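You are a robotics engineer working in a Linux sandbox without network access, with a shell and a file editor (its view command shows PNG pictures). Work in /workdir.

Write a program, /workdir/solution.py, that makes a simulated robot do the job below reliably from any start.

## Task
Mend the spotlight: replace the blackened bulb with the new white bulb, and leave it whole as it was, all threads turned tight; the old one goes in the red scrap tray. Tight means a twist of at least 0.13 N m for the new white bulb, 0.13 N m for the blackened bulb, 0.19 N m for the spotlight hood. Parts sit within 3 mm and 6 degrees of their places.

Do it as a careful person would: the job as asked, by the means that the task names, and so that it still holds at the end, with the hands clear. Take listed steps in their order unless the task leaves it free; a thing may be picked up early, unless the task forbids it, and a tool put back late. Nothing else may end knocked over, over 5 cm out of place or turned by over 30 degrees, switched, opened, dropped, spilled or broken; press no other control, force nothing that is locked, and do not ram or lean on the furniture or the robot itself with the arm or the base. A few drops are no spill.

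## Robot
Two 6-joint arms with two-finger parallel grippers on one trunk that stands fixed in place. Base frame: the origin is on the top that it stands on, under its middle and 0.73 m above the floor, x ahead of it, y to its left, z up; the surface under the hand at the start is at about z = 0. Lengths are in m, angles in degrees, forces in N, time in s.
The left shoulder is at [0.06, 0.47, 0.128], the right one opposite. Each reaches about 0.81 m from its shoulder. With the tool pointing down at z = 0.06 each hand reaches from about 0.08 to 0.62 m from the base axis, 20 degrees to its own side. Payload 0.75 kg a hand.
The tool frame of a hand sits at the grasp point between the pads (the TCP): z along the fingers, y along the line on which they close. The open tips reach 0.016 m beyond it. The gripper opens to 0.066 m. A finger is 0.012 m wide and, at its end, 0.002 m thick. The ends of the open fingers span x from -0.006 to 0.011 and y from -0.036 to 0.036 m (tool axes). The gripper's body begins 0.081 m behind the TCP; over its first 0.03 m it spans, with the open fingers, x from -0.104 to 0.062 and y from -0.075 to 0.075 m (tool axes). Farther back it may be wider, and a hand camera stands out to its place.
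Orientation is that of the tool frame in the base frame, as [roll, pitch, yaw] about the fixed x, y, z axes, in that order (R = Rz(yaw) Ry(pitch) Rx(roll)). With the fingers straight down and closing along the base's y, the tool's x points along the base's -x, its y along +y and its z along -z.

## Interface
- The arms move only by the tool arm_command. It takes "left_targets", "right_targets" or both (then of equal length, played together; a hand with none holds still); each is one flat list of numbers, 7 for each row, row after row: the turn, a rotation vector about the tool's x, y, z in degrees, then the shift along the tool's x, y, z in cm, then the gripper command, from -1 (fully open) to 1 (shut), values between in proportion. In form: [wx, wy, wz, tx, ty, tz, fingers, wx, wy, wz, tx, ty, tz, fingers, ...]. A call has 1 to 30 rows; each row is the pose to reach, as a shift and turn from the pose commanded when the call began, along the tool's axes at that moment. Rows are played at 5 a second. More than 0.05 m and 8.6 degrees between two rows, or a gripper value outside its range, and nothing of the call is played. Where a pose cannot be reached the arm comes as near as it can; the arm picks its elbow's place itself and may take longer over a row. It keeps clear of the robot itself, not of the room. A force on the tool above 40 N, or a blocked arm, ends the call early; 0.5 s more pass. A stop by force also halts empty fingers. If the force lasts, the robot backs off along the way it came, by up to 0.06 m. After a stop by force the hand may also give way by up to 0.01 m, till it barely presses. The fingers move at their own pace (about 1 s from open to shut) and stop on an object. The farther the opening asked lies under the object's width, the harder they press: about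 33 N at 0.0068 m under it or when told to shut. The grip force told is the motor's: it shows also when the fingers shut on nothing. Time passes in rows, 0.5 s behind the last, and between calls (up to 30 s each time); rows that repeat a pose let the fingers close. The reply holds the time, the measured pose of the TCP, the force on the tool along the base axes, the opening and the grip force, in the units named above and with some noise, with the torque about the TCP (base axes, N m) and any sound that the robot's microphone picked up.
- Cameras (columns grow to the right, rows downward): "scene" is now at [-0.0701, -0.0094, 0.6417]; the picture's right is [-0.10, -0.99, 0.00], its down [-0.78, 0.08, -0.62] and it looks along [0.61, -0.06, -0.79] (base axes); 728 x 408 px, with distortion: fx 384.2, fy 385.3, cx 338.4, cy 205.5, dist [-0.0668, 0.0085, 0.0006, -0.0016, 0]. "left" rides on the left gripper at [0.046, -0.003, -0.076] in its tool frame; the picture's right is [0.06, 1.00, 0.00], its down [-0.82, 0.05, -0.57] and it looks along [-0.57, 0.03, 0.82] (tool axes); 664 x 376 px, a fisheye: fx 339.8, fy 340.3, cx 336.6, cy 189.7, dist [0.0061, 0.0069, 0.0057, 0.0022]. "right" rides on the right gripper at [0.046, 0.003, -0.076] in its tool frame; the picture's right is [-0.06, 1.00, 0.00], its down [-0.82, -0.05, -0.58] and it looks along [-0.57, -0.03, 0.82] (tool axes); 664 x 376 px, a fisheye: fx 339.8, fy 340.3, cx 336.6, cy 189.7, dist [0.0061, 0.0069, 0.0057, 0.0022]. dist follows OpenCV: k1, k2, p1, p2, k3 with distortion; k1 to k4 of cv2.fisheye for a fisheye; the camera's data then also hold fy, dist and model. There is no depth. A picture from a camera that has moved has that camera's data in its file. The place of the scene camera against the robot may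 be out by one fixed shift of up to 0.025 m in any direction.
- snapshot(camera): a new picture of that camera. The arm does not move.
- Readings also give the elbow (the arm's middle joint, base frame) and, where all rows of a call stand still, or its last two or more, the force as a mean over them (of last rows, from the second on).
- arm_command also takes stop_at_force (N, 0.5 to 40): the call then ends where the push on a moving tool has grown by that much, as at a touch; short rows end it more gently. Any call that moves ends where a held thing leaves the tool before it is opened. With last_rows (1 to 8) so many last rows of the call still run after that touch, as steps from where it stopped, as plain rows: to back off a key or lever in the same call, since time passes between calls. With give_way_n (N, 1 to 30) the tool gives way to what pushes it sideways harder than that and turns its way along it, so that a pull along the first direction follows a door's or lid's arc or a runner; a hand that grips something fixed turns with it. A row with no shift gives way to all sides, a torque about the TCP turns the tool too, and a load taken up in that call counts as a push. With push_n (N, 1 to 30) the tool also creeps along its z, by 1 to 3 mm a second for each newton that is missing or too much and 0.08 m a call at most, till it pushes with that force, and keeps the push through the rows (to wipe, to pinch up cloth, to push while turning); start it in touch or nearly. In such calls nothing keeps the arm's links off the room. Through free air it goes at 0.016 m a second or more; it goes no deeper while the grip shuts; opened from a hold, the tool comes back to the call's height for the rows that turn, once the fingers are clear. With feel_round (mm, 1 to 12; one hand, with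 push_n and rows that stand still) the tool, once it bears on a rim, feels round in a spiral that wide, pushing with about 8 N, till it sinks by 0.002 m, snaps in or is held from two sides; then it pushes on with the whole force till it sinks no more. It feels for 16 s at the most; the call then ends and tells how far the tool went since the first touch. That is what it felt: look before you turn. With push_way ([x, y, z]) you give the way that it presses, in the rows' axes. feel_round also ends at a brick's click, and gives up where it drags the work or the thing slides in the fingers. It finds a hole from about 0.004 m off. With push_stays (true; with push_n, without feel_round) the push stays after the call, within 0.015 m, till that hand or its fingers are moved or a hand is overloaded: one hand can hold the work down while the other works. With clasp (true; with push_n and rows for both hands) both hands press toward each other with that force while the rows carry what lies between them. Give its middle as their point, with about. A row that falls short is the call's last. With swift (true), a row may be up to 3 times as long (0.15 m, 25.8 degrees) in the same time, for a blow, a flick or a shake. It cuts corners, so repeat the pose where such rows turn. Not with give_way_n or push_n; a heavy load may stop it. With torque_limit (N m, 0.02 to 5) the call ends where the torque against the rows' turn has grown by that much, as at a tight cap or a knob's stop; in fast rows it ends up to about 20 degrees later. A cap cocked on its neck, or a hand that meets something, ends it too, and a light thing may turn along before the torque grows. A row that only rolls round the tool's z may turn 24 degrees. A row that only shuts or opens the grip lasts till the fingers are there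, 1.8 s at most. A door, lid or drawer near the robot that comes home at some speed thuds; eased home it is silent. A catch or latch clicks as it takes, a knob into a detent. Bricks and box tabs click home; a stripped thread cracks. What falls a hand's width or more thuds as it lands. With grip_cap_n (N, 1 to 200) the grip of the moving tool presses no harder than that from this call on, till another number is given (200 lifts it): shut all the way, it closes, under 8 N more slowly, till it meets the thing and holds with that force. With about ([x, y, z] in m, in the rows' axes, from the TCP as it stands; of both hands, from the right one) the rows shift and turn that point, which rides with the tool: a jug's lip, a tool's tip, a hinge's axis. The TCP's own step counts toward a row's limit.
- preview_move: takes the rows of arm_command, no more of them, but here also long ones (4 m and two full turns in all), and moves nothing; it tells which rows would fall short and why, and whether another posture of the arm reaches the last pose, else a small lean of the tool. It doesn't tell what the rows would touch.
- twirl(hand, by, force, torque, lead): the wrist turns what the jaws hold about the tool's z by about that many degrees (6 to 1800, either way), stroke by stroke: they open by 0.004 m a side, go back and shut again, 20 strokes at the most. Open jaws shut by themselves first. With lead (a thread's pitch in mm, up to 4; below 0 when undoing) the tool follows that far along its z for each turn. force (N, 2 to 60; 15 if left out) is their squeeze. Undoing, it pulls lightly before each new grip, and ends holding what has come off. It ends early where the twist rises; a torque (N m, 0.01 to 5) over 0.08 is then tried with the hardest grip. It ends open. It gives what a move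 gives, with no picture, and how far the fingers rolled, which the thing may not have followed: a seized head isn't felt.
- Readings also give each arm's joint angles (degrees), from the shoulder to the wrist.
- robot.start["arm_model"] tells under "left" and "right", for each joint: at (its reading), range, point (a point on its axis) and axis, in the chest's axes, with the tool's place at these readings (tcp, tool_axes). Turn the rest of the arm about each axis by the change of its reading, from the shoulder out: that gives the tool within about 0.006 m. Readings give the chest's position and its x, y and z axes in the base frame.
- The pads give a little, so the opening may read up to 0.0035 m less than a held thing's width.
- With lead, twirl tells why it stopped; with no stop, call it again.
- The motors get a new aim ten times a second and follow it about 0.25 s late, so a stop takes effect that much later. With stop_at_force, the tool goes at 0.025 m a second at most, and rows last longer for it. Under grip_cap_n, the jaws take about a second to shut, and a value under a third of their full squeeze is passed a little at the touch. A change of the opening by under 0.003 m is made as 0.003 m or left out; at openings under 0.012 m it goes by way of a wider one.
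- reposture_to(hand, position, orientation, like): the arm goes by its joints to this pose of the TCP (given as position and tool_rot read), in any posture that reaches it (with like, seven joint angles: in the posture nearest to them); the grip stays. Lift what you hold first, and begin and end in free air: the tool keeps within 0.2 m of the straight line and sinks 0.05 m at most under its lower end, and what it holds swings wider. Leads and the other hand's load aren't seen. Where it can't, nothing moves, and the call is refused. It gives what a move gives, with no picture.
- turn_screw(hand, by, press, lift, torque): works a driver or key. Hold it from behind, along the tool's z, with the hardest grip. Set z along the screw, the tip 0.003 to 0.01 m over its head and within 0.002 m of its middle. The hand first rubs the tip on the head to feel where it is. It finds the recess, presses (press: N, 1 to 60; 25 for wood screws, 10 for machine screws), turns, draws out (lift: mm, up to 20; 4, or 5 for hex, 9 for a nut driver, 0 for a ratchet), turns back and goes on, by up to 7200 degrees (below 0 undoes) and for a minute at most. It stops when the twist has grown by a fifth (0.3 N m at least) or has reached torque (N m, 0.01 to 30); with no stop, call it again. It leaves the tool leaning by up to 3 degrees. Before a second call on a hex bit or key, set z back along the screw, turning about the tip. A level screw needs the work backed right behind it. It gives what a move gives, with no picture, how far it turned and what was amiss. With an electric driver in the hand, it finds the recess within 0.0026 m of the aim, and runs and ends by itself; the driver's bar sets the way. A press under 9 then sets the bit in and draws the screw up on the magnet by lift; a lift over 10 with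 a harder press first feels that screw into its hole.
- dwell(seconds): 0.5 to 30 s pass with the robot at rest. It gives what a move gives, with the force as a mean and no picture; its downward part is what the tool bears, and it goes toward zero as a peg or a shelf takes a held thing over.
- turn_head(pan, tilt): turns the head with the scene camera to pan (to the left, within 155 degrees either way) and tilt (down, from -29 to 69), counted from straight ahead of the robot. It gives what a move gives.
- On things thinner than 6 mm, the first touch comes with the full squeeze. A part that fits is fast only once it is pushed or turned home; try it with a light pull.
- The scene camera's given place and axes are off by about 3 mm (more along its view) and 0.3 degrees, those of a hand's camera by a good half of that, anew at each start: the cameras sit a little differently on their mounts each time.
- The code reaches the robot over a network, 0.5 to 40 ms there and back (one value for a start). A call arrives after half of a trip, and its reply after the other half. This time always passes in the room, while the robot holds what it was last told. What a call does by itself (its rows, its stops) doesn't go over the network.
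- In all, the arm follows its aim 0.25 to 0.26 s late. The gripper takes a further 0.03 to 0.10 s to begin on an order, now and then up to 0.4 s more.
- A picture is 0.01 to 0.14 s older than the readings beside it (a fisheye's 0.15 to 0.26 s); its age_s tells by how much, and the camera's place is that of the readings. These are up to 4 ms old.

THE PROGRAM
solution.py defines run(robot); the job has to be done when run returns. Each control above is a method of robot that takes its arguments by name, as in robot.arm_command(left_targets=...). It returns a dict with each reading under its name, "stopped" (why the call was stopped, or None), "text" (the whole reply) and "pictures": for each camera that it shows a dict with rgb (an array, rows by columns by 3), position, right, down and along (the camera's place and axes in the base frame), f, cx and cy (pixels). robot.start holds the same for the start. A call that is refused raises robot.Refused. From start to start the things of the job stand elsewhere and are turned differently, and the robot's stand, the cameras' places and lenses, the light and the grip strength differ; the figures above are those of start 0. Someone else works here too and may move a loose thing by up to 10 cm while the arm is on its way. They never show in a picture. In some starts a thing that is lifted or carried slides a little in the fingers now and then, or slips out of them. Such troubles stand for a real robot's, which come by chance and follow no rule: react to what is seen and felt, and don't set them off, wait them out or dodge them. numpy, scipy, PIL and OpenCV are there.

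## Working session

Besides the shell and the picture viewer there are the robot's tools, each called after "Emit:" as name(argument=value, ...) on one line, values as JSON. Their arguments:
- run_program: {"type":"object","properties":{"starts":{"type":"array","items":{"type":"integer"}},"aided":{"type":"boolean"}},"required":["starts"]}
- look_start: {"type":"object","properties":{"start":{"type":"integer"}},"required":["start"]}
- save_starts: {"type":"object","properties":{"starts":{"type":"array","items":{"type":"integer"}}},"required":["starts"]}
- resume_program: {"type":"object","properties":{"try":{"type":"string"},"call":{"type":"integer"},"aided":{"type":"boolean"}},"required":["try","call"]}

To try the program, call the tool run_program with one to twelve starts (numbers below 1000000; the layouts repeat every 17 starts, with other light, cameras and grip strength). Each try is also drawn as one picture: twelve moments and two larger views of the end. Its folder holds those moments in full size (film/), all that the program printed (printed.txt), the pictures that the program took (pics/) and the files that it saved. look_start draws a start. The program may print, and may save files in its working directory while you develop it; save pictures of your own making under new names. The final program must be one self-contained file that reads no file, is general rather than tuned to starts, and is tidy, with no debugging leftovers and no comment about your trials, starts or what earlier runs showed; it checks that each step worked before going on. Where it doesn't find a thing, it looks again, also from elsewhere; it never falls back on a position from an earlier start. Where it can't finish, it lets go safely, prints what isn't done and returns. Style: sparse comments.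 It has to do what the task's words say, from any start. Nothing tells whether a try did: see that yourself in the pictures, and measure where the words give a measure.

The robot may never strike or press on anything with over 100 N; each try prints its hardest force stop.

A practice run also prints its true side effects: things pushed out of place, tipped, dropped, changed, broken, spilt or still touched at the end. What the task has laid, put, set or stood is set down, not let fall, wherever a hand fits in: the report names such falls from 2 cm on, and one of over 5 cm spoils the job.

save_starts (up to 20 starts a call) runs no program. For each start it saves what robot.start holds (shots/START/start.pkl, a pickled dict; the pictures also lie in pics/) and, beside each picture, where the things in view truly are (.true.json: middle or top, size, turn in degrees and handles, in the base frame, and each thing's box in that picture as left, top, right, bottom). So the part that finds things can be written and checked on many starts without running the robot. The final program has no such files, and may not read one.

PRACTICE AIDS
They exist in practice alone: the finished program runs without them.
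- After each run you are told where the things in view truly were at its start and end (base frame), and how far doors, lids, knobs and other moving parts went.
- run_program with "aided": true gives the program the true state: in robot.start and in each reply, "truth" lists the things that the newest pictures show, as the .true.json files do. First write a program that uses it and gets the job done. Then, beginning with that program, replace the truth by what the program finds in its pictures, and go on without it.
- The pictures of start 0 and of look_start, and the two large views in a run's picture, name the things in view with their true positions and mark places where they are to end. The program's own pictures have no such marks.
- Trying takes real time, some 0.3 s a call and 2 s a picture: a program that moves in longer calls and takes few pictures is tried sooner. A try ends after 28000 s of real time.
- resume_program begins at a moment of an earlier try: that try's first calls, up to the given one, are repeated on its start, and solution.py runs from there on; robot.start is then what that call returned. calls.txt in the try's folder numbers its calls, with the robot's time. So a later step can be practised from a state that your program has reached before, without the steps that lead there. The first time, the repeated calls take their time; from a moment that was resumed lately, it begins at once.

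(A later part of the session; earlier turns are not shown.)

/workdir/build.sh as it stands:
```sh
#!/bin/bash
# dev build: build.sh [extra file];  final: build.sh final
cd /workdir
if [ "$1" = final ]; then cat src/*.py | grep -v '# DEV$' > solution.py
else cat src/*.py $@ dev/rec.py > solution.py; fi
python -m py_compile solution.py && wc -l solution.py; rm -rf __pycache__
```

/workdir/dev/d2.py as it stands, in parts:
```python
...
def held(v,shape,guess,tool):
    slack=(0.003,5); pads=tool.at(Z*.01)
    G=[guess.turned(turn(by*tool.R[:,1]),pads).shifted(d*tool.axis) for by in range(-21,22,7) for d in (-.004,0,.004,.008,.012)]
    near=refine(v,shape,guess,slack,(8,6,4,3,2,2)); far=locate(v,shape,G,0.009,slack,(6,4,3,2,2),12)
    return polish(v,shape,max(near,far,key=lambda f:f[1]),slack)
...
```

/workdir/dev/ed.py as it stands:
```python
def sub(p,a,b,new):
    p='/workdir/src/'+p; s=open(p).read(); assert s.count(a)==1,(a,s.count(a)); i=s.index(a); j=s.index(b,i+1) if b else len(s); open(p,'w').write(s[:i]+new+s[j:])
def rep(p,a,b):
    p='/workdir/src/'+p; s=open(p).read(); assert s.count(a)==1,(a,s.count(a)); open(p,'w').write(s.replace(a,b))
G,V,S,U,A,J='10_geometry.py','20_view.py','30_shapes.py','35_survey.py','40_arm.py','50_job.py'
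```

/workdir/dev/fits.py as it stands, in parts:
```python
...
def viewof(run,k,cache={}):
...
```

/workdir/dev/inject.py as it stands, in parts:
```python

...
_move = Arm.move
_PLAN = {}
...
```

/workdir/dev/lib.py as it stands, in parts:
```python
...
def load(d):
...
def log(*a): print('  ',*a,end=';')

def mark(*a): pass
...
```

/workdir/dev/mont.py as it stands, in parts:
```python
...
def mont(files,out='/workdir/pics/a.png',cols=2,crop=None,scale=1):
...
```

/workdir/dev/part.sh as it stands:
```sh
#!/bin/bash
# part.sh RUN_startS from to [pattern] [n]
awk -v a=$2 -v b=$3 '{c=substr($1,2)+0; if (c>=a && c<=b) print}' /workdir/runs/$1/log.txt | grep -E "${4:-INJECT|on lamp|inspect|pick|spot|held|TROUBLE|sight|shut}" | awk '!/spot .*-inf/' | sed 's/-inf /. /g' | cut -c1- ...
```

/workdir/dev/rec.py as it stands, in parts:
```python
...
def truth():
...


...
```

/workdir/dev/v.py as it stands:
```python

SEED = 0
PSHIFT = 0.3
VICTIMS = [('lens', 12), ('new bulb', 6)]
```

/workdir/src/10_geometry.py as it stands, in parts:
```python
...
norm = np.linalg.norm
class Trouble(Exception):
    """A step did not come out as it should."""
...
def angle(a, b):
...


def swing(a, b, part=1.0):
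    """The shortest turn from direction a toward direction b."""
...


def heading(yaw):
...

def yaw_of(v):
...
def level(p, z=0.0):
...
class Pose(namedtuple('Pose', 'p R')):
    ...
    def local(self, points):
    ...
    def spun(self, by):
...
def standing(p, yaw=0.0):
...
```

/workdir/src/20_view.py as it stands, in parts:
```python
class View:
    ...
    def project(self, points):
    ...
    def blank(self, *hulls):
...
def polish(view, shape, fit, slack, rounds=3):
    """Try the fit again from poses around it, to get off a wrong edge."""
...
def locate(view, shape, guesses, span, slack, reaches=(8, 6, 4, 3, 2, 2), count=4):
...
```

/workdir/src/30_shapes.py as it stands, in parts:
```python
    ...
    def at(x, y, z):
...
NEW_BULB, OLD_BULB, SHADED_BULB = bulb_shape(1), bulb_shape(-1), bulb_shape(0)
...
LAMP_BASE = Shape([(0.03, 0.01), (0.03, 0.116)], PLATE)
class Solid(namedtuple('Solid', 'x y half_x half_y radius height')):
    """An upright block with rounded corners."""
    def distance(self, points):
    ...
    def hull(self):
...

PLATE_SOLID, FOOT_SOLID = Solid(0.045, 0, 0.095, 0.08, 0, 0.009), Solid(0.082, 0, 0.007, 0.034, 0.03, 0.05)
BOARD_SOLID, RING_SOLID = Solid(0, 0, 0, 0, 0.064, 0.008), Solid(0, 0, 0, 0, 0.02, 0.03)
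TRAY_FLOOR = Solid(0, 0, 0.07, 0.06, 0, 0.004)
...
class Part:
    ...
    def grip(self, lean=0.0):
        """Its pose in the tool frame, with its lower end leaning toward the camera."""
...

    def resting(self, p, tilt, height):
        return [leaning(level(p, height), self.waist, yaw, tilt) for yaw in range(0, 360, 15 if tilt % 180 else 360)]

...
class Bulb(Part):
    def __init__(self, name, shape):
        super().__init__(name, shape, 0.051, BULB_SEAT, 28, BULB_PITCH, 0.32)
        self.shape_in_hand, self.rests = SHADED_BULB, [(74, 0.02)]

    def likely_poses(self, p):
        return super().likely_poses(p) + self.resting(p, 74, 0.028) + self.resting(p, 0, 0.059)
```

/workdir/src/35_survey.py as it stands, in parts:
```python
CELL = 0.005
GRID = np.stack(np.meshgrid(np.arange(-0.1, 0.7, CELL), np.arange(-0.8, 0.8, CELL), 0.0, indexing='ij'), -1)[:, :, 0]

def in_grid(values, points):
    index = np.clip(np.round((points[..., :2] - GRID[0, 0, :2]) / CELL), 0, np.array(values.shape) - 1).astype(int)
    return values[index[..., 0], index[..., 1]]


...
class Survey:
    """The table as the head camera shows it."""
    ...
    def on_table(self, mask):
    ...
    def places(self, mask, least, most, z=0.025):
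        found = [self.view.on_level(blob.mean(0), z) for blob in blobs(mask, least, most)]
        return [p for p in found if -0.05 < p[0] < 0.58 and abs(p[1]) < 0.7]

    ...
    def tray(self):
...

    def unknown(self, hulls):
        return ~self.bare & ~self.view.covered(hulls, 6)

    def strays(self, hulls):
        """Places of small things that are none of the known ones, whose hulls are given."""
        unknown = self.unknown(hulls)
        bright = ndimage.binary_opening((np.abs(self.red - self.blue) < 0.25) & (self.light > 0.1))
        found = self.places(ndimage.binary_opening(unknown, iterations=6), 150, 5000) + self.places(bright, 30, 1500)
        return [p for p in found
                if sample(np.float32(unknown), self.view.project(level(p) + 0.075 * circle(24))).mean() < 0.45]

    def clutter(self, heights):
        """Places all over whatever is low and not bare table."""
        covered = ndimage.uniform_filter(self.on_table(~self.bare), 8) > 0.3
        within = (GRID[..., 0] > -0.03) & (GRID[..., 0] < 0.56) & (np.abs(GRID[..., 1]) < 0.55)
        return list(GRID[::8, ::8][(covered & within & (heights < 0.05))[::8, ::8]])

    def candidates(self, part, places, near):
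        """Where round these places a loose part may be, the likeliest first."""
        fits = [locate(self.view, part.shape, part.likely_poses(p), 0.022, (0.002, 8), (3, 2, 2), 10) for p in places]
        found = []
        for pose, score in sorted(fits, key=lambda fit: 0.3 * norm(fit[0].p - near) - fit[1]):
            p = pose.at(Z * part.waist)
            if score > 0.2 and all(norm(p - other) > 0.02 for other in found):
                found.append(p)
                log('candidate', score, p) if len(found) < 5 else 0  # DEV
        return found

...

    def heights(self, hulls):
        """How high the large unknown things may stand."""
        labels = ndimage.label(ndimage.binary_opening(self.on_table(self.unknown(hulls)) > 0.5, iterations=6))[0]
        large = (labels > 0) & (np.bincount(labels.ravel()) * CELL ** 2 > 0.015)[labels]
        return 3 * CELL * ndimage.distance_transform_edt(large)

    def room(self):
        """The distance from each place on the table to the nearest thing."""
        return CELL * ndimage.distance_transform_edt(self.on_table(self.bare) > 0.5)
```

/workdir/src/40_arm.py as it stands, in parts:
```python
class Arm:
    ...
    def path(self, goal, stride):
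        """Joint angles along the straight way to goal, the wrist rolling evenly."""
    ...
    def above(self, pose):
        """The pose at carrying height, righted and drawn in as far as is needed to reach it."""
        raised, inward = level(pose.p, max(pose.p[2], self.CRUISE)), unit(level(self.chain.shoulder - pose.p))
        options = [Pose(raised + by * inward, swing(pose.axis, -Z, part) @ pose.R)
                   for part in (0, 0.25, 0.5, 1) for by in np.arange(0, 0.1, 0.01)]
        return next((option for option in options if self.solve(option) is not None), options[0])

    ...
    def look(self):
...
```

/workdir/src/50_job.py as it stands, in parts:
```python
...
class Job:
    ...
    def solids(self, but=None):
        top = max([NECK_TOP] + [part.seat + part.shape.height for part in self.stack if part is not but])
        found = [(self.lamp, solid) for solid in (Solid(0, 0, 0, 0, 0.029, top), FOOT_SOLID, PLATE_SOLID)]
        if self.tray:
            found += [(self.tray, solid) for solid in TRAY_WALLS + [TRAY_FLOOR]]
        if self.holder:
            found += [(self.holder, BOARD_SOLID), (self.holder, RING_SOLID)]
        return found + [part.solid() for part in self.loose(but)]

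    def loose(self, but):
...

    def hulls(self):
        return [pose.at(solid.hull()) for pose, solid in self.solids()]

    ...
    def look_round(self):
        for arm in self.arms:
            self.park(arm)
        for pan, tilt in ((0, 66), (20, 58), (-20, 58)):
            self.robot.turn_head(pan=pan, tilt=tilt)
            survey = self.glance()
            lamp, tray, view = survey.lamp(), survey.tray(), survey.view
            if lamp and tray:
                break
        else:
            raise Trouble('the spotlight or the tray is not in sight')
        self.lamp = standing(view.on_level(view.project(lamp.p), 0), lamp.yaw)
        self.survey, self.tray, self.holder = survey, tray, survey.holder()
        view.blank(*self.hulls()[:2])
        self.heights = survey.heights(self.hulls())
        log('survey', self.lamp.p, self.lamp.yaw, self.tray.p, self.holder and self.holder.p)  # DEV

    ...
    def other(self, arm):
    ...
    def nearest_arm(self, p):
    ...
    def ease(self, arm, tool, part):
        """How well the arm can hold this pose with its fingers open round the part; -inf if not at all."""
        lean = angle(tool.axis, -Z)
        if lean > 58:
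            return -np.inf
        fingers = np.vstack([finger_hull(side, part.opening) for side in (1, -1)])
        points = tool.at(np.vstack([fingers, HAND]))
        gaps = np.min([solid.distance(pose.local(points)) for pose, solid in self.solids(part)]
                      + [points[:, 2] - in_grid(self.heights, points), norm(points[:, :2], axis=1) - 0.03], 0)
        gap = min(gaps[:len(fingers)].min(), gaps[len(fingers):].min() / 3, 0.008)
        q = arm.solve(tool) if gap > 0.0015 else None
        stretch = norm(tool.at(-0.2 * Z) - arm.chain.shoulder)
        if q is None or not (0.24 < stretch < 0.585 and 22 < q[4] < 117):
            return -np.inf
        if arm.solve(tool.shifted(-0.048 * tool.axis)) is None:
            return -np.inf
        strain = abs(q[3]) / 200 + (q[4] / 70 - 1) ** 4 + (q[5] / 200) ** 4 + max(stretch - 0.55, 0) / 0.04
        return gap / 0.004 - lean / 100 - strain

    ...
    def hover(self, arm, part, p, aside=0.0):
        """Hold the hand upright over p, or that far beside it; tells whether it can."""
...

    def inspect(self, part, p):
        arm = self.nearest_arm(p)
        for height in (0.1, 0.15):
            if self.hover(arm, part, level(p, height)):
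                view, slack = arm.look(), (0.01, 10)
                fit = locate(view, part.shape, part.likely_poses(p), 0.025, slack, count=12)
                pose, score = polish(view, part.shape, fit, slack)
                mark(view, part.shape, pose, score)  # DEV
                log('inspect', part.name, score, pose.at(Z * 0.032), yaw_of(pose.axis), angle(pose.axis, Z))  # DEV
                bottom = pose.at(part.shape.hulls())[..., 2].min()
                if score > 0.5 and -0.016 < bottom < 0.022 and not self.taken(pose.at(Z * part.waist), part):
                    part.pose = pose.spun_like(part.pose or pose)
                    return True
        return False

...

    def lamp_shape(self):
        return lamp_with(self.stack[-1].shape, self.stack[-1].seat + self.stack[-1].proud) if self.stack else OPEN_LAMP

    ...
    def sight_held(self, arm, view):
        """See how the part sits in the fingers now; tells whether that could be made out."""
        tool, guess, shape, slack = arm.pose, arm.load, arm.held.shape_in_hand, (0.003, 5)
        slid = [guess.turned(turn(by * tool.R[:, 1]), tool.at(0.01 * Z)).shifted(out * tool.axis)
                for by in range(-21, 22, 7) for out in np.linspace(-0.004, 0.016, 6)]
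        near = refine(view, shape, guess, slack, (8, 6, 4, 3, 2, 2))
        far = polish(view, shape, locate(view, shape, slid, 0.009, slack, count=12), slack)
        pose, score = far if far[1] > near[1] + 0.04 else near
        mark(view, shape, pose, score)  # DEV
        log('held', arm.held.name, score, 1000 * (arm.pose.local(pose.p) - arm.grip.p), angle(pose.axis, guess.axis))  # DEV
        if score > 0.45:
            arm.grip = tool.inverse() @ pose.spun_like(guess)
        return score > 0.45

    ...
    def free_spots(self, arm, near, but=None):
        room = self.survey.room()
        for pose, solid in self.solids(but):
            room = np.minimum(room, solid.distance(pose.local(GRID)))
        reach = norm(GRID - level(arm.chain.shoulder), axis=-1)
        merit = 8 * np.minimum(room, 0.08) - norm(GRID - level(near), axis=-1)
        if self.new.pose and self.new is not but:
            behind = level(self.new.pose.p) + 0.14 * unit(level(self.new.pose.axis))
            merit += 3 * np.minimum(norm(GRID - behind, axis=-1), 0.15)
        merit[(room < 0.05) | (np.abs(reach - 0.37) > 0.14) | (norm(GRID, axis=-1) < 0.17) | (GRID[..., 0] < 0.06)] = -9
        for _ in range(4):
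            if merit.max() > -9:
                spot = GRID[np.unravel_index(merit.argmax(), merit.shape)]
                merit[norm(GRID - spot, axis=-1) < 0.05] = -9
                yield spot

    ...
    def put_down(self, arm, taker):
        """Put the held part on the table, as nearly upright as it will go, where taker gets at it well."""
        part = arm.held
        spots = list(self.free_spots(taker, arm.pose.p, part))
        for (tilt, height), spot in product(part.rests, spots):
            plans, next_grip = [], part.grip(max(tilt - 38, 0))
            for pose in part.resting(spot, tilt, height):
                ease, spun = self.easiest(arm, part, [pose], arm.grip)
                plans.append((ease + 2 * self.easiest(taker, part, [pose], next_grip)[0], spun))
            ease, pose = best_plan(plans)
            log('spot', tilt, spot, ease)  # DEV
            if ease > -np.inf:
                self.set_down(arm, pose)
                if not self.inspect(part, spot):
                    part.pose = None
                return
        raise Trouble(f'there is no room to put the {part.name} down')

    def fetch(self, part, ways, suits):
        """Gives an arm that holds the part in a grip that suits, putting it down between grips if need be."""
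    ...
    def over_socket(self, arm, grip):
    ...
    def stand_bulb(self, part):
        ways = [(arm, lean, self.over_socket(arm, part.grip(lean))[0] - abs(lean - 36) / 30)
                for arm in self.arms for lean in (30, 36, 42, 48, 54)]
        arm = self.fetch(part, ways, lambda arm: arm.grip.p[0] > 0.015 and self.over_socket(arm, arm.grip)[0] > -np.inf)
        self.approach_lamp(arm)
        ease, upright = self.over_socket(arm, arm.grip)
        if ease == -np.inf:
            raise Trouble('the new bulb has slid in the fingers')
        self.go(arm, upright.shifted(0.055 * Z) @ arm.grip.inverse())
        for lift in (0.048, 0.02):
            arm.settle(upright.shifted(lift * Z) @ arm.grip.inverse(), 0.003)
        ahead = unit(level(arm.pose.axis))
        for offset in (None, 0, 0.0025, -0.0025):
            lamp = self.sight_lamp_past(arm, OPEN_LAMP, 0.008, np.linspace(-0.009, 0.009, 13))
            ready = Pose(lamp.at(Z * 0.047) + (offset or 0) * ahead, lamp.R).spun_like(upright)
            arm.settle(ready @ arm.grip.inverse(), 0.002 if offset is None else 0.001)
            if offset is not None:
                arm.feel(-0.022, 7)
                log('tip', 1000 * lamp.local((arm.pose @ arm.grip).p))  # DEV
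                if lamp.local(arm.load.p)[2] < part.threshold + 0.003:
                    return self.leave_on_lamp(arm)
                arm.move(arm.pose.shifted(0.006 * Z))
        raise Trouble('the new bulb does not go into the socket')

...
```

```bash
cd /workdir; for s in 54 56 58 59; do c=$(grep "INJECT drop new" runs/030_start$s/log.txt | cut -d' ' -f1 | tr -d c); echo == $s; dev/part.sh 030_start$s $c 9999 "INJECT|inspect|pick|sight|shut|spot|held" 11; done; dev/part.sh 030_start58 150 330 "held bl|tray plan|TROUBLE" 14
```

```text
== 54
c282 p39 t430 INJECT drop new bulb [ 0.257 -0.133  0.171]
c301 p42 t463 inspect new bulb 0.6551 [ 0.35  -0.079  0.025] -77.84 72.89
c301 p42 t463 pick new bulb left 30 [. . . . . . . . . -inf]
c301 p42 t463 pick new bulb left 0 [. . . . . . . . . . . . . . . . . . . . . . . . . . . . . . . . . . . . . . . . . . . -inf]
c317 p45 t493 inspect new bulb 0.7053 [ 0.35  -0.08   0.025] -77.84 73.08
c317 p45 t493 pick new bulb left 30 [. . . . . . . . . -inf]
c317 p45 t493 pick new bulb left 0 [. . . . . . . . . . . . . . . . . . . . . . . . . . . . . . . . . . . . . . . . . . . -inf]
c333 p48 t522 inspect new bulb 0.7085 [ 0.35  -0.081  0.024] -77.98 72.81
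c333 p48 t522 pick new bulb left 30 [. . . . . . . . . -inf]
c333 p48 t522 pick new bulb left 0 [. . . . . . . . . . . . . . . . . . . . . . . . . . . . . . . . . . . . . . . . . . . -inf]
c350 p51 t553 inspect new bulb 0.6766 [ 0.35  -0.079  0.025] -77.89 72.78
== 56
c249 p33 t376 INJECT drop new bulb [ 0.227 -0.032  0.168]
c270 p36 t414 inspect new bulb 0.2427 [ 0.088 -0.151  0.03 ] 173.2 70.61
c275 p37 t419 inspect new bulb 0.2496 [ 0.09  -0.14  -0.005] 169.7 69.51
c280 p38 t426 inspect new bulb 0.2507 [ 0.291 -0.042  0.027] -103.6 87.21
c285 p39 t431 inspect new bulb 0.4024 [ 0.265 -0.024  0.048] -65.5 10.09
c294 p41 t469 inspect new bulb 0.6191 [ 0.211 -0.218  0.017] -109.7 61.37
c294 p41 t469 pick new bulb right 48 [. . . . . . . . 0.7078 0.3896]
c300 p42 t482 sight new bulb 0.2126 [ 219.9 -191.8    0.1] [-1.  -0.7 -2.1] 60.59
c300 p42 t482 TROUBLE screw the new bulb in the new bulb is not where it was mount:1388 stand_bulb:1330 fetch:1265 g:1520 pick_up:1233 grasp
c318 p45 t514 inspect new bulb 0.2053 [ 0.074 -0.127  0.005] 132 73.19
c323 p46 t520 inspect new bulb 0.2453 [ 0.087 -0.151  0.025] 162.8 76.1
== 58
c351 p47 t571 INJECT drop new bulb [ 0.219 -0.064  0.17 ]
c371 p50 t608 inspect new bulb 0.3117 [0.206 0.016 0.008] -88.62 67.42
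c376 p51 t613 inspect new bulb 0.3267 [0.203 0.017 0.012] -88.77 69
c386 p53 t654 inspect new bulb 0.6609 [ 0.29  -0.131  0.013] -130.6 50.56
c386 p53 t654 pick new bulb right 36 [. . . . . 1.55 1.653 1.332 0.5839 0.2115]
c392 p54 t668 sight new bulb 0.2624 [ 305.6 -112.2   -7.3] [-0.959 -0.437 -0.312] 49.43
c392 p54 t668 TROUBLE screw the new bulb in the new bulb is not where it was mount:1388 stand_bulb:1330 fetch:1265 g:1520 pick_up:1233 grasp
c410 p57 t703 inspect new bulb 0.3321 [0.204 0.017 0.01 ] -88.68 66.88
c415 p58 t708 inspect new bulb 0.3232 [0.224 0.017 0.011] -88.9 71.95
c424 p60 t748 inspect new bulb 0.6627 [ 0.29  -0.13   0.013] -129.6 51
c424 p60 t748 pick new bulb right 36 [. . . . . 1.447 1.611 0.9196 0.5593 -inf]
== 59
c291 p38 t425 INJECT drop new bulb [ 0.248 -0.311  0.143]
c294 p38 t429 TROUBLE screw the new bulb in drop mount:1388 stand_bulb:1330 fetch:1265 g:1520 pick_up:1234 lift:1159 rise:794 _dropping_move
c312 p41 t464 inspect new bulb 0.2455 [ 0.075 -0.199  0.024] -149.8 81.27
c317 p42 t469 inspect new bulb 0.3268 [ 0.119 -0.23   0.045] 178.8 96.79
c327 p44 t505 inspect new bulb 0.6076 [ 0.289 -0.26   0.019] -122.4 62.35
c327 p44 t505 pick new bulb right 42 [. . . . . . . 1.096 0.9041 0.6522]
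c333 p45 t519 sight new bulb 0.2664 [ 304.  -239.2   -2.2] [-0.6 -3.3 -6.7] 60.11
c333 p45 t519 TROUBLE screw the new bulb in the new bulb is not where it was mount:1388 stand_bulb:1330 fetch:1265 g:1520 pick_up:1233 grasp
c351 p48 t552 inspect new bulb 0.2657 [ 0.086 -0.234  0.026] 145.1 78.48
c356 p49 t557 inspect new bulb 0.2603 [ 0.101 -0.253  0.018] 175.7 75.24
c361 p50 t565 inspect new bulb 0.304 [ 0.045 -0.169  0.028] 18.09 61.81
c227 p27 t320 tray plan left [2.505 2.63 2.375 -inf]
c227 p27 t320 tray plan left [2.505 2.63 2.375 -inf]
c235 p29 t338 held blackened bulb 0.8273 [-16.7   0.    0.9] 17.18
c235 p29 t338 TROUBLE put the blackened bulb in the tray the blackened bulb has slid in the fingers scrap:1317 set_down:1197
c243 p30 t352 tray plan left [2.672 2.674 2.715 1.42]
c243 p30 t352 tray plan left [2.672 2.674 2.715 1.42]
c251 p32 t376 held blackened bulb 0.8246 [-15.1   0.1 -10.4] 20.2
c251 p32 t376 TROUBLE put the blackened bulb in the tray the blackened bulb has slid in the fingers scrap:1317 set_down:1197
c265 p34 t406 held blackened bulb 0.771 [14.3 -5.5 11. ] 20.49
c265 p34 t406 TROUBLE put the blackened bulb in the tray the blackened bulb has slid in the fingers recover:1435 put_down:1249 set_down:1197
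c274 p35 t423 tray plan left [2.667 2.727 2.797 1.105]
c274 p35 t423 tray plan left [2.667 2.727 2.797 1.105]
c282 p37 t448 held blackened bulb 0.8455 [15.4  5.1 -0.4] 16.93
c282 p37 t448 TROUBLE put the blackened bulb in the tray the blackened bulb has slid in the fingers scrap:1317 set_down:1197
```

```bash
cd /workdir/dev; python fits.py 030_start54:42 030_start56:41 40 030_start58:53 52 030_start59:44 43 030_start58:29 32 cols=3 scale=.7
```

```text
(no output)
```

View /workdir/pics/a.png

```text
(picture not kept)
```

```bash
cd /workdir; grep "does not reach" runs/030_start58/log.txt | head -1 | cut -c60-260; cat > /tmp/t7.py <<'EOF'
import sys,re; sys.path.insert(0,'/workdir/dev')
from fits import *
import lib; lib.log=lambda *a:None
for d in sorted(glob.glob('/workdir/runs/02[89]_start*')+glob.glob('/workdir/runs/030_start*')):
    for l in open(d+'/log.txt'):
        w=l.split()
        if w[3]=='held' and float(w[-1])>3.5: print(os.path.basename(d),l.strip())
EOF
python /tmp/t7.py | cut -c1-110
python - <<'EOF'
import sys; sys.path.insert(0,'/workdir/dev')
from fits import *
out=[]
for run,p in (('030_start54',42),('030_start59',44),('028_start0',72),('028_start0',55)):
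    v=viewof(run,p); t=v.truth['swivel spotlight']; yaw=t['yaw']+90; lamp=standing(level(t['centre'])-.045*heading(yaw),yaw)
    lamp=locate(v,LAMP_BASE,[lamp],.015,(.004,1))[0]; im=cv2.resize(v.rgb,None,fx=2,fy=2)
    for s in (Solid(.082,0,0,0,.037,.024),Solid(.082,0,.011,.066,0,.033),Solid(.055,0,.027,0,.009,.05)):
        cv2.polylines(im,[np.int32(2*v.project(lamp.at(s.hull()[24:])))],True,(255,0,0),1)
    c=np.int32(2*v.project(lamp.at([.07,0,.02]))); x=np.clip(c[0]-220,0,im.shape[1]-440); y=np.clip(c[1]-220,0,im.shape[0]-440); out.append(im[y:y+440,x:x+440])
mont(out,cols=4,scale=.8)
EOF
```

```text
oes not reach [ 0.266 -0.152  0.17 ] mount:1388 stand_bulb:1330 fetch:1265 g:1520 pick_up:1233 grasp:1140 go:952 travel:805 _dropping_move:1496 move:739
029_start41 c218 p24 t306 held blackened bulb 0.823 [-15.1  -5.3   6.7] 16.53
029_start45 c193 p24 t285 held blackened bulb 0.7457 [-19.7  -1.9   1.9] 20.24
029_start45 c208 p27 t320 held blackened bulb 0.8022 [18.   2.2 -0.5] 18.83
029_start50 c199 p24 t286 held blackened bulb 0.8089 [-20.2   0.    2.4] 19.07
029_start50 c215 p27 t325 held blackened bulb 0.834 [15.  -0.5  0.3] 15.99
029_start51 c219 p29 t330 held new bulb 0.7282 [-1.2  0.5  8.4] 5.906
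030_start58 c235 p29 t338 held blackened bulb 0.8273 [-16.7   0.    0.9] 17.18
030_start58 c251 p32 t376 held blackened bulb 0.8246 [-15.1   0.1 -10.4] 20.2
030_start58 c265 p34 t406 held blackened bulb 0.771 [14.3 -5.5 11. ] 20.49
030_start58 c282 p37 t448 held blackened bulb 0.8455 [15.4  5.1 -0.4] 16.93
```

View /workdir/pics/a.png

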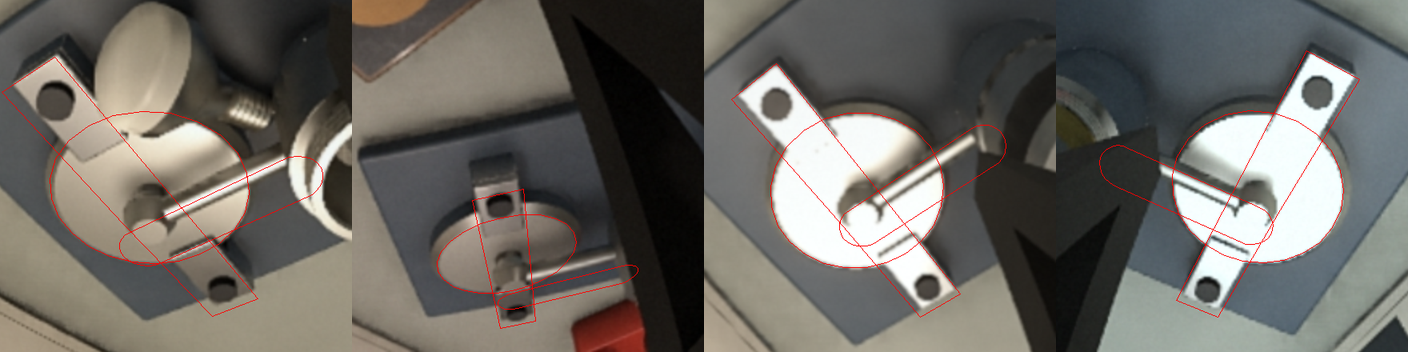

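```bash
cd /workdir; cat > /tmp/e7.py <<'EOF'
import sys; sys.path.insert(0,'/workdir/dev')
from ed import *
rep(S,"""PLATE_SOLID, FOOT_SOLID = Solid(0.045, 0, 0.095, 0.08, 0, 0.009), Solid(0.082, 0, 0.007, 0.034, 0.03, 0.05)
""","""PLATE_SOLID = Solid(0.045, 0, 0.095, 0.08, 0, 0.009)
FOOT_SOLIDS = [Solid(0.082, 0, 0, 0, 0.037, 0.024), Solid(0.082, 0, 0.01, 0.065, 0, 0.032),
               Solid(0.055, 0, 0.027, 0, 0.008, 0.046)]
""")
rep(S,"""    def resting(self, p, tilt, height):
""","""    def shows_whole(self, grip):
        return True

    def resting(self, p, tilt, height):
""")
rep(S,"""        self.shape_in_hand, self.rests = SHADED_BULB, [(74, 0.02)]

    def likely_poses(self, p):
        return super().likely_poses(p) + self.resting(p, 74, 0.028) + self.resting(p, 0, 0.059)
""",'''        self.shape_in_hand, self.rests = SHADED_BULB, [(74, 0.02), (54, 0.032)]

    def shows_whole(self, grip):
        """Whether the hand's camera sees the screw base past the head."""
        return grip.p[0] > 0.015

    def likely_poses(self, p):
        return self.resting(p, 74, 0.02) + self.resting(p, 74, 0.028) + self.resting(p, 0, 0.059)
''')
sub(U,"    def unknown(self, hulls):","    def candidates(",'''    def unknown(self, hulls):
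        """Where the table is neither bare nor under one of the known things, whose hulls are given."""
        return self.on_table(~self.bare & ~self.view.covered(hulls, 6)) > 0.5

    def heights(self, hulls):
        """How high the large unknown things may stand."""
        unknown = self.unknown(hulls)
        return 3 * depth_in(unknown & (depth_in(depth_in(unknown) < 0.06) < 0.075))

    def strays(self, hulls, heights):
        """Places of small unknown things."""
        depth = cv2.GaussianBlur(depth_in(self.unknown(hulls) & (heights == 0)), (0, 0), 1)
        bright = ndimage.binary_opening((np.abs(self.red - self.blue) < 0.25) & (self.light > 0.1))
        found = list(GRID[(depth == ndimage.maximum_filter(depth, 7)) & (depth > 0.016)]) + self.places(bright, 30, 1500)
        return [p for p in found if in_grid(IN_REACH & (heights < 0.06), p)]

    def clutter(self, heights):
        """Places all over whatever is low and not bare table."""
        covered = ndimage.uniform_filter(self.on_table(~self.bare), 8) > 0.3
        return list(GRID[::8, ::8][(covered & IN_REACH & (heights < 0.06))[::8, ::8]])

''')
sub(U,'''    def heights(self, hulls):
        """How high the large unknown things may stand."""
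        labels''',"    def room(self):","")
rep(U,"return CELL * ndimage.distance_transform_edt(self.on_table(self.bare) > 0.5)","return depth_in(self.on_table(self.bare) > 0.5)")
rep(U,"""

def in_grid(values, points):""","""IN_REACH = (GRID[..., 0] > -0.03) & (norm(np.abs(GRID) - [0.06, 0.47, 0], axis=-1) < 0.68) \\
    & (GRID[..., 0] < 0.56) & (np.abs(GRID[..., 1]) < 0.6) & (norm(GRID, axis=-1) > 0.04)


def depth_in(region):
    return CELL * ndimage.distance_transform_edt(region)


def in_grid(values, points):""")
rep(U,"""        return [p for p in found if -0.05 < p[0] < 0.58 and abs(p[1]) < 0.7]""","""        return [p for p in found if in_grid(IN_REACH, p)]""")
sub(U,"IN_REACH = ","\n\n\ndef depth_in","IN_REACH = (np.abs(GRID[..., 0] - 0.265) < 0.295) & (np.abs(GRID[..., 1]) < 0.6) & (norm(GRID, axis=-1) > 0.04)")
rep(J,"(Solid(0, 0, 0, 0, 0.029, top), FOOT_SOLID, PLATE_SOLID)]","(Solid(0, 0, 0, 0, 0.029, top), *FOOT_SOLIDS, PLATE_SOLID)]")
rep(J,"view.blank(*self.hulls()[:2])","view.blank(*self.hulls()[:1 + len(FOOT_SOLIDS)])")
sub(J,"        return found + [part.solid() for part in self.loose(but)]","    def hulls(self):",'''        return found + [part.solid() for part in self.parts if part.pose and part not in self.stack + [but]]

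    def clearance(self, points, but):
        return np.min([solid.distance(pose.local(points)) for pose, solid in self.solids(but)], 0)

    def could_be_at(self, part, p):
        in_tray = TRAY_FLOOR.distance(self.tray.local(level(p))) < 0
        return self.clearance(level(p, max(p[2], 0.02)), part) > 0.004 and (self.old in self.parts or not in_tray)

''')
rep(J,"""        gaps = np.min([solid.distance(pose.local(points)) for pose, solid in self.solids(part)]
                      + [points[:, 2] - in_grid(self.heights, points), norm(points[:, :2], axis=1) - 0.03], 0)
""","""        from_post = norm(points[:, :2], axis=1) - 0.03
        gaps = np.min([self.clearance(points, part), points[:, 2] - in_grid(self.heights, points), from_post], 0)
""")
rep(J,"""        room = self.survey.room()
        for pose, solid in self.solids(but):
            room = np.minimum(room, solid.distance(pose.local(GRID)))
""","""        room = np.minimum(self.survey.room(), self.clearance(GRID, but))
""")
sub(J,"    def inspect(self, part, p):","    def lamp_shape(self):",'''    def inspect(self, part, places):
        """Look down on these places till the part shows plainly; failing that, take the best that was seen."""
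        best, found, slack = 0.5, None, (0.01, 10)
        for p, height in ((p, height) for p in places for height in (0.1, 0.15)):
            arm = self.nearest_arm(p)
            if self.hover(arm, part, level(p, height)):
                view = arm.look()
                fit = locate(view, part.shape, part.likely_poses(p), 0.025, slack, count=12)
                pose, score = polish(view, part.shape, fit, slack)
                mark(view, part.shape, pose, score)  # DEV
                log('inspect', part.name, score, pose.at(Z * 0.032), yaw_of(pose.axis), angle(pose.axis, Z))  # DEV
                bottom = pose.at(part.shape.hulls())[..., 2].min()
                if score > best and -0.016 < bottom < 0.022 and self.could_be_at(part, pose.at(Z * part.waist)):
                    best, found = score, pose
            if best > 0.575:
                break
        part.pose = found

    def likely_places(self, part):
        """The likeliest places in the last picture of the table, then those from a thorough new look."""
        for thorough in (False, True):
            if thorough:
                self.look_round()
            places = self.survey.strays(self.hulls(), self.heights)
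            if thorough:
                places += self.survey.clutter(self.heights)
            places = [p for p in self.survey.candidates(part, places, self.lamp.p) if self.could_be_at(part, p)]
            yield from places[:6 if thorough else 2]

    def find(self, part):
        self.inspect(part, self.likely_places(part))
        if part.pose is None:
            raise Trouble(f'the {part.name} is not in sight')

''')
rep(J,"""                if not self.inspect(part, spot):
                    part.pose = None
                return
""","""                self.inspect(part, [spot])
                if part.pose is None:
                    raise Trouble(f'the {part.name} is not where it was put')
                return
""")
rep(J,"""        pose, score = far if far[1] > near[1] + 0.04 else near
""","""        doubt = 0.04 if arm.held.shows_whole(arm.grip) else 0.25
        pose, score = far if far[1] > near[1] + doubt else near
""")
rep(J,"angle(pose.axis, guess.axis))  # DEV","angle(pose.axis, guess.axis), near[1], far[1])  # DEV")
rep(J,"""        arm = self.fetch(part, ways, lambda arm: arm.grip.p[0] > 0.015 and self.over_socket(arm, arm.grip)[0] > -np.inf)
""","""        arm = self.fetch(part, ways,
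                         lambda arm: part.shows_whole(arm.grip) and self.over_socket(arm, arm.grip)[0] > -np.inf)
""")
rep(A,"""        options = [Pose(raised + by * inward, swing(pose.axis, -Z, part) @ pose.R)
                   for part in (0, 0.25, 0.5, 1) for by in np.arange(0, 0.1, 0.01)]
""","""        options = [Pose(raised + by * inward, swing(pose.axis, -Z, part) @ pose.R).spun(spin)
                   for part, by, spin in product((0, 0.25, 0.5, 1), np.arange(0, 0.1, 0.01), (0, 12, -12))]
""")
rep(J,"(0.24 < stretch < 0.585 and 22 < q[4] < 117)","(0.24 < stretch < 0.585 and 22 < q[4] < 117 and abs(q[5]) < 166)")
EOF
python /tmp/e7.py && ./build.sh; cat > dev/findtest.py <<'EOF'
"""rank of each truly loose part among the head-camera candidates"""
from fits import *
import lib; lib.log=lambda *a:None
from multiprocessing import Pool
N={'hood':'spotlight hood','lens':'reflector collar','new':'new white bulb','old':'blackened bulb'}
def one(a):
    run,p=a; v=viewof(run,p); T=v.truth; out=[]
    class R: start=load(run)[0][2]
    for key in N:
        t=T.get(N[key])
        if not t or t['centre'][2]>.045: continue
        j=Job(R); j.park=lambda arm:None; R.turn_head=lambda **k:None; v.clear=v.clear0.copy(); j.glance=lambda:Survey(v)
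        j.stack=[getattr(j,k) for k in ('old','new','lens','hood') if N[k] in T and T[N[k]]['centre'][2]>.045]
        j.look_round(); off=level(j.lamp.at([.045,0,0])-T['swivel spotlight']['centre']); v.clear=v.clear0.copy()
        if key=='old' and norm(level(t['centre'])+off-j.tray.p)<.06: continue
        for k in N:
            if k!=key and N[k] in T and T[N[k]]['centre'][2]<.045: getattr(j,k).pose=standing(level(T[N[k]]['centre'])+off)
        j.look_round(); j.look_round=lambda:None; t0=time.time(); rank=-1
        for i,q in enumerate(j.likely_places(getattr(j,key))):
            if norm(level(q-off-t['centre']))<.035: rank=i; break
        out.append((run,p,key,rank,round(time.time()-t0)))
    return out
if __name__=='__main__':
    jobs=[]
    for d in sorted(sum([glob.glob(f'/workdir/runs/{r}_start*') for r in sys.argv[1:]],[])):
        run=os.path.basename(d); seen=set(); L=load(d); lines=[l.split() for l in open(d+'/log.txt')]
        for w in [w for w in lines if w[3]=='survey'][1:]:
            key=tuple(sorted((t['name'],round(t['centre'][0]*50),round(t['centre'][1]*50)) for t in L[int(w[0][1:])][2].get('truth',[]) if t['name'] in N.values() and t['centre'][2]<.045))
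            if key not in seen: seen.add(key); jobs.append((run,int(w[1][1:])))
    res=sum(Pool(2).map(one,jobs,1),[])
    print(len(res),'cases; first:',sum(r[3]==0 for r in res)); print([r for r in res if r[3]])
EOF
cd dev; OMP_NUM_THREADS=1 timeout 570 python findtest.py 030 029
```

```text
1579 solution.py
126 cases; first: 121
[('029_start44', 25, 'new', 1, 1), ('030_start54', 40, 'new', 3, 26), ('030_start55', 6, 'new', 1, 1), ('030_start58', 48, 'new', 1, 1), ('030_start59', 39, 'new', -1, 19)]
```

```bash
cd /workdir/dev; cat > /tmp/t8.py <<'EOF'
import sys; sys.path.insert(0,'/workdir/dev')
import findtest, lib, numpy as np
lib.log=lambda *a: print(*[np.round(x,3) if not isinstance(x,str) else x for x in a]) if a[0]=='candidate' else None
s=lib.Survey.strays
def st(self,*a):
    r=s(self,*a); print('strays',np.round(r,2)[:,:2].tolist()); return r
lib.Survey.strays=st
findtest.N={k:findtest.N[k] for k in ('new','hood','lens','old')}
print(findtest.one(('030_start59',39)))
EOF
python /tmp/t8.py | head -12; cd ..; ./build.sh dev/v.py dev/inject.py dev/shift.py
```

```text
strays [[0.3, -0.1], [0.23, -0.06], [0.23, -0.1], [0.13, -0.24], [0.06, -0.16]]
candidate 0.58 [ 0.058 -0.157  0.059]
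candidate 0.449 [ 0.111 -0.225  0.059]
strays [[0.3, -0.1], [0.23, -0.06], [0.23, -0.1], [0.13, -0.24], [0.06, -0.16]]
candidate 0.637 [ 0.278 -0.279  0.021]
candidate 0.58 [ 0.058 -0.157  0.059]
candidate 0.498 [ 0.251 -0.257  0.058]
candidate 0.449 [ 0.321 -0.019  0.021]
strays [[0.12, -0.24], [0.3, -0.1], [0.23, -0.06], [0.23, -0.1], [0.13, -0.24], [0.06, -0.16], [0.05, -0.34]]
candidate 0.812 [ 0.118 -0.232  0.03 ]
candidate 0.424 [ 0.052 -0.16   0.03 ]
candidate 0.311 [ 0.211 -0.07   0.029]
1632 solution.py
```

```bash
cd /workdir; cat > /tmp/e8.py <<'EOF'
import sys; sys.path.insert(0,'/workdir/dev')
from ed import *
sub(J,"    def could_be_at(self, part, p):","    def hulls(self):",'''    def could_be_at(self, part, pose):
        """Whether no other thing is known to take up that place."""
        p = pose.at(Z * part.shape.height / 2)
        among_scrap = self.old not in self.parts and TRAY_FLOOR.distance(self.tray.local(level(p))) < 0
        return self.clearance(level(p, np.clip(p[2], 0.015, 0.034)), part) > 0 and not among_scrap

''')
rep(J,"self.could_be_at(part, pose.at(Z * part.waist))","self.could_be_at(part, pose)")
rep(J,"""            places = [p for p in self.survey.candidates(part, places, self.lamp.p) if self.could_be_at(part, p)]
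            yield from places[:6 if thorough else 2]
""","""            poses = [pose for pose in self.survey.candidates(part, places, self.lamp.p) if self.could_be_at(part, pose)]
            yield from (pose.at(Z * part.waist) for pose in poses[:6 if thorough else 2])
""")
sub(U,"""            p = pose.at(Z * part.waist)
            if score > 0.2""","        return found\n\n    def tray_moved","""            if score > 0.2 and all(norm(pose.at(waist) - other.at(waist)) > 0.02 for other in found):
                found.append(pose)
                log('candidate', score, pose.at(waist)) if len(found) < 5 else 0  # DEV
""")
rep(U,"""        found = []
        for pose, score in sorted""","""        found, waist = [], Z * part.waist
        for pose, score in sorted""")
rep(U,'"""Where round these places a loose part may be, the likeliest first."""','"""How a loose part may lie near these places, the likeliest first."""')
EOF
python /tmp/e8.py && ./build.sh dev/v.py dev/inject.py dev/shift.py
```

```text
1633 solution.py
```

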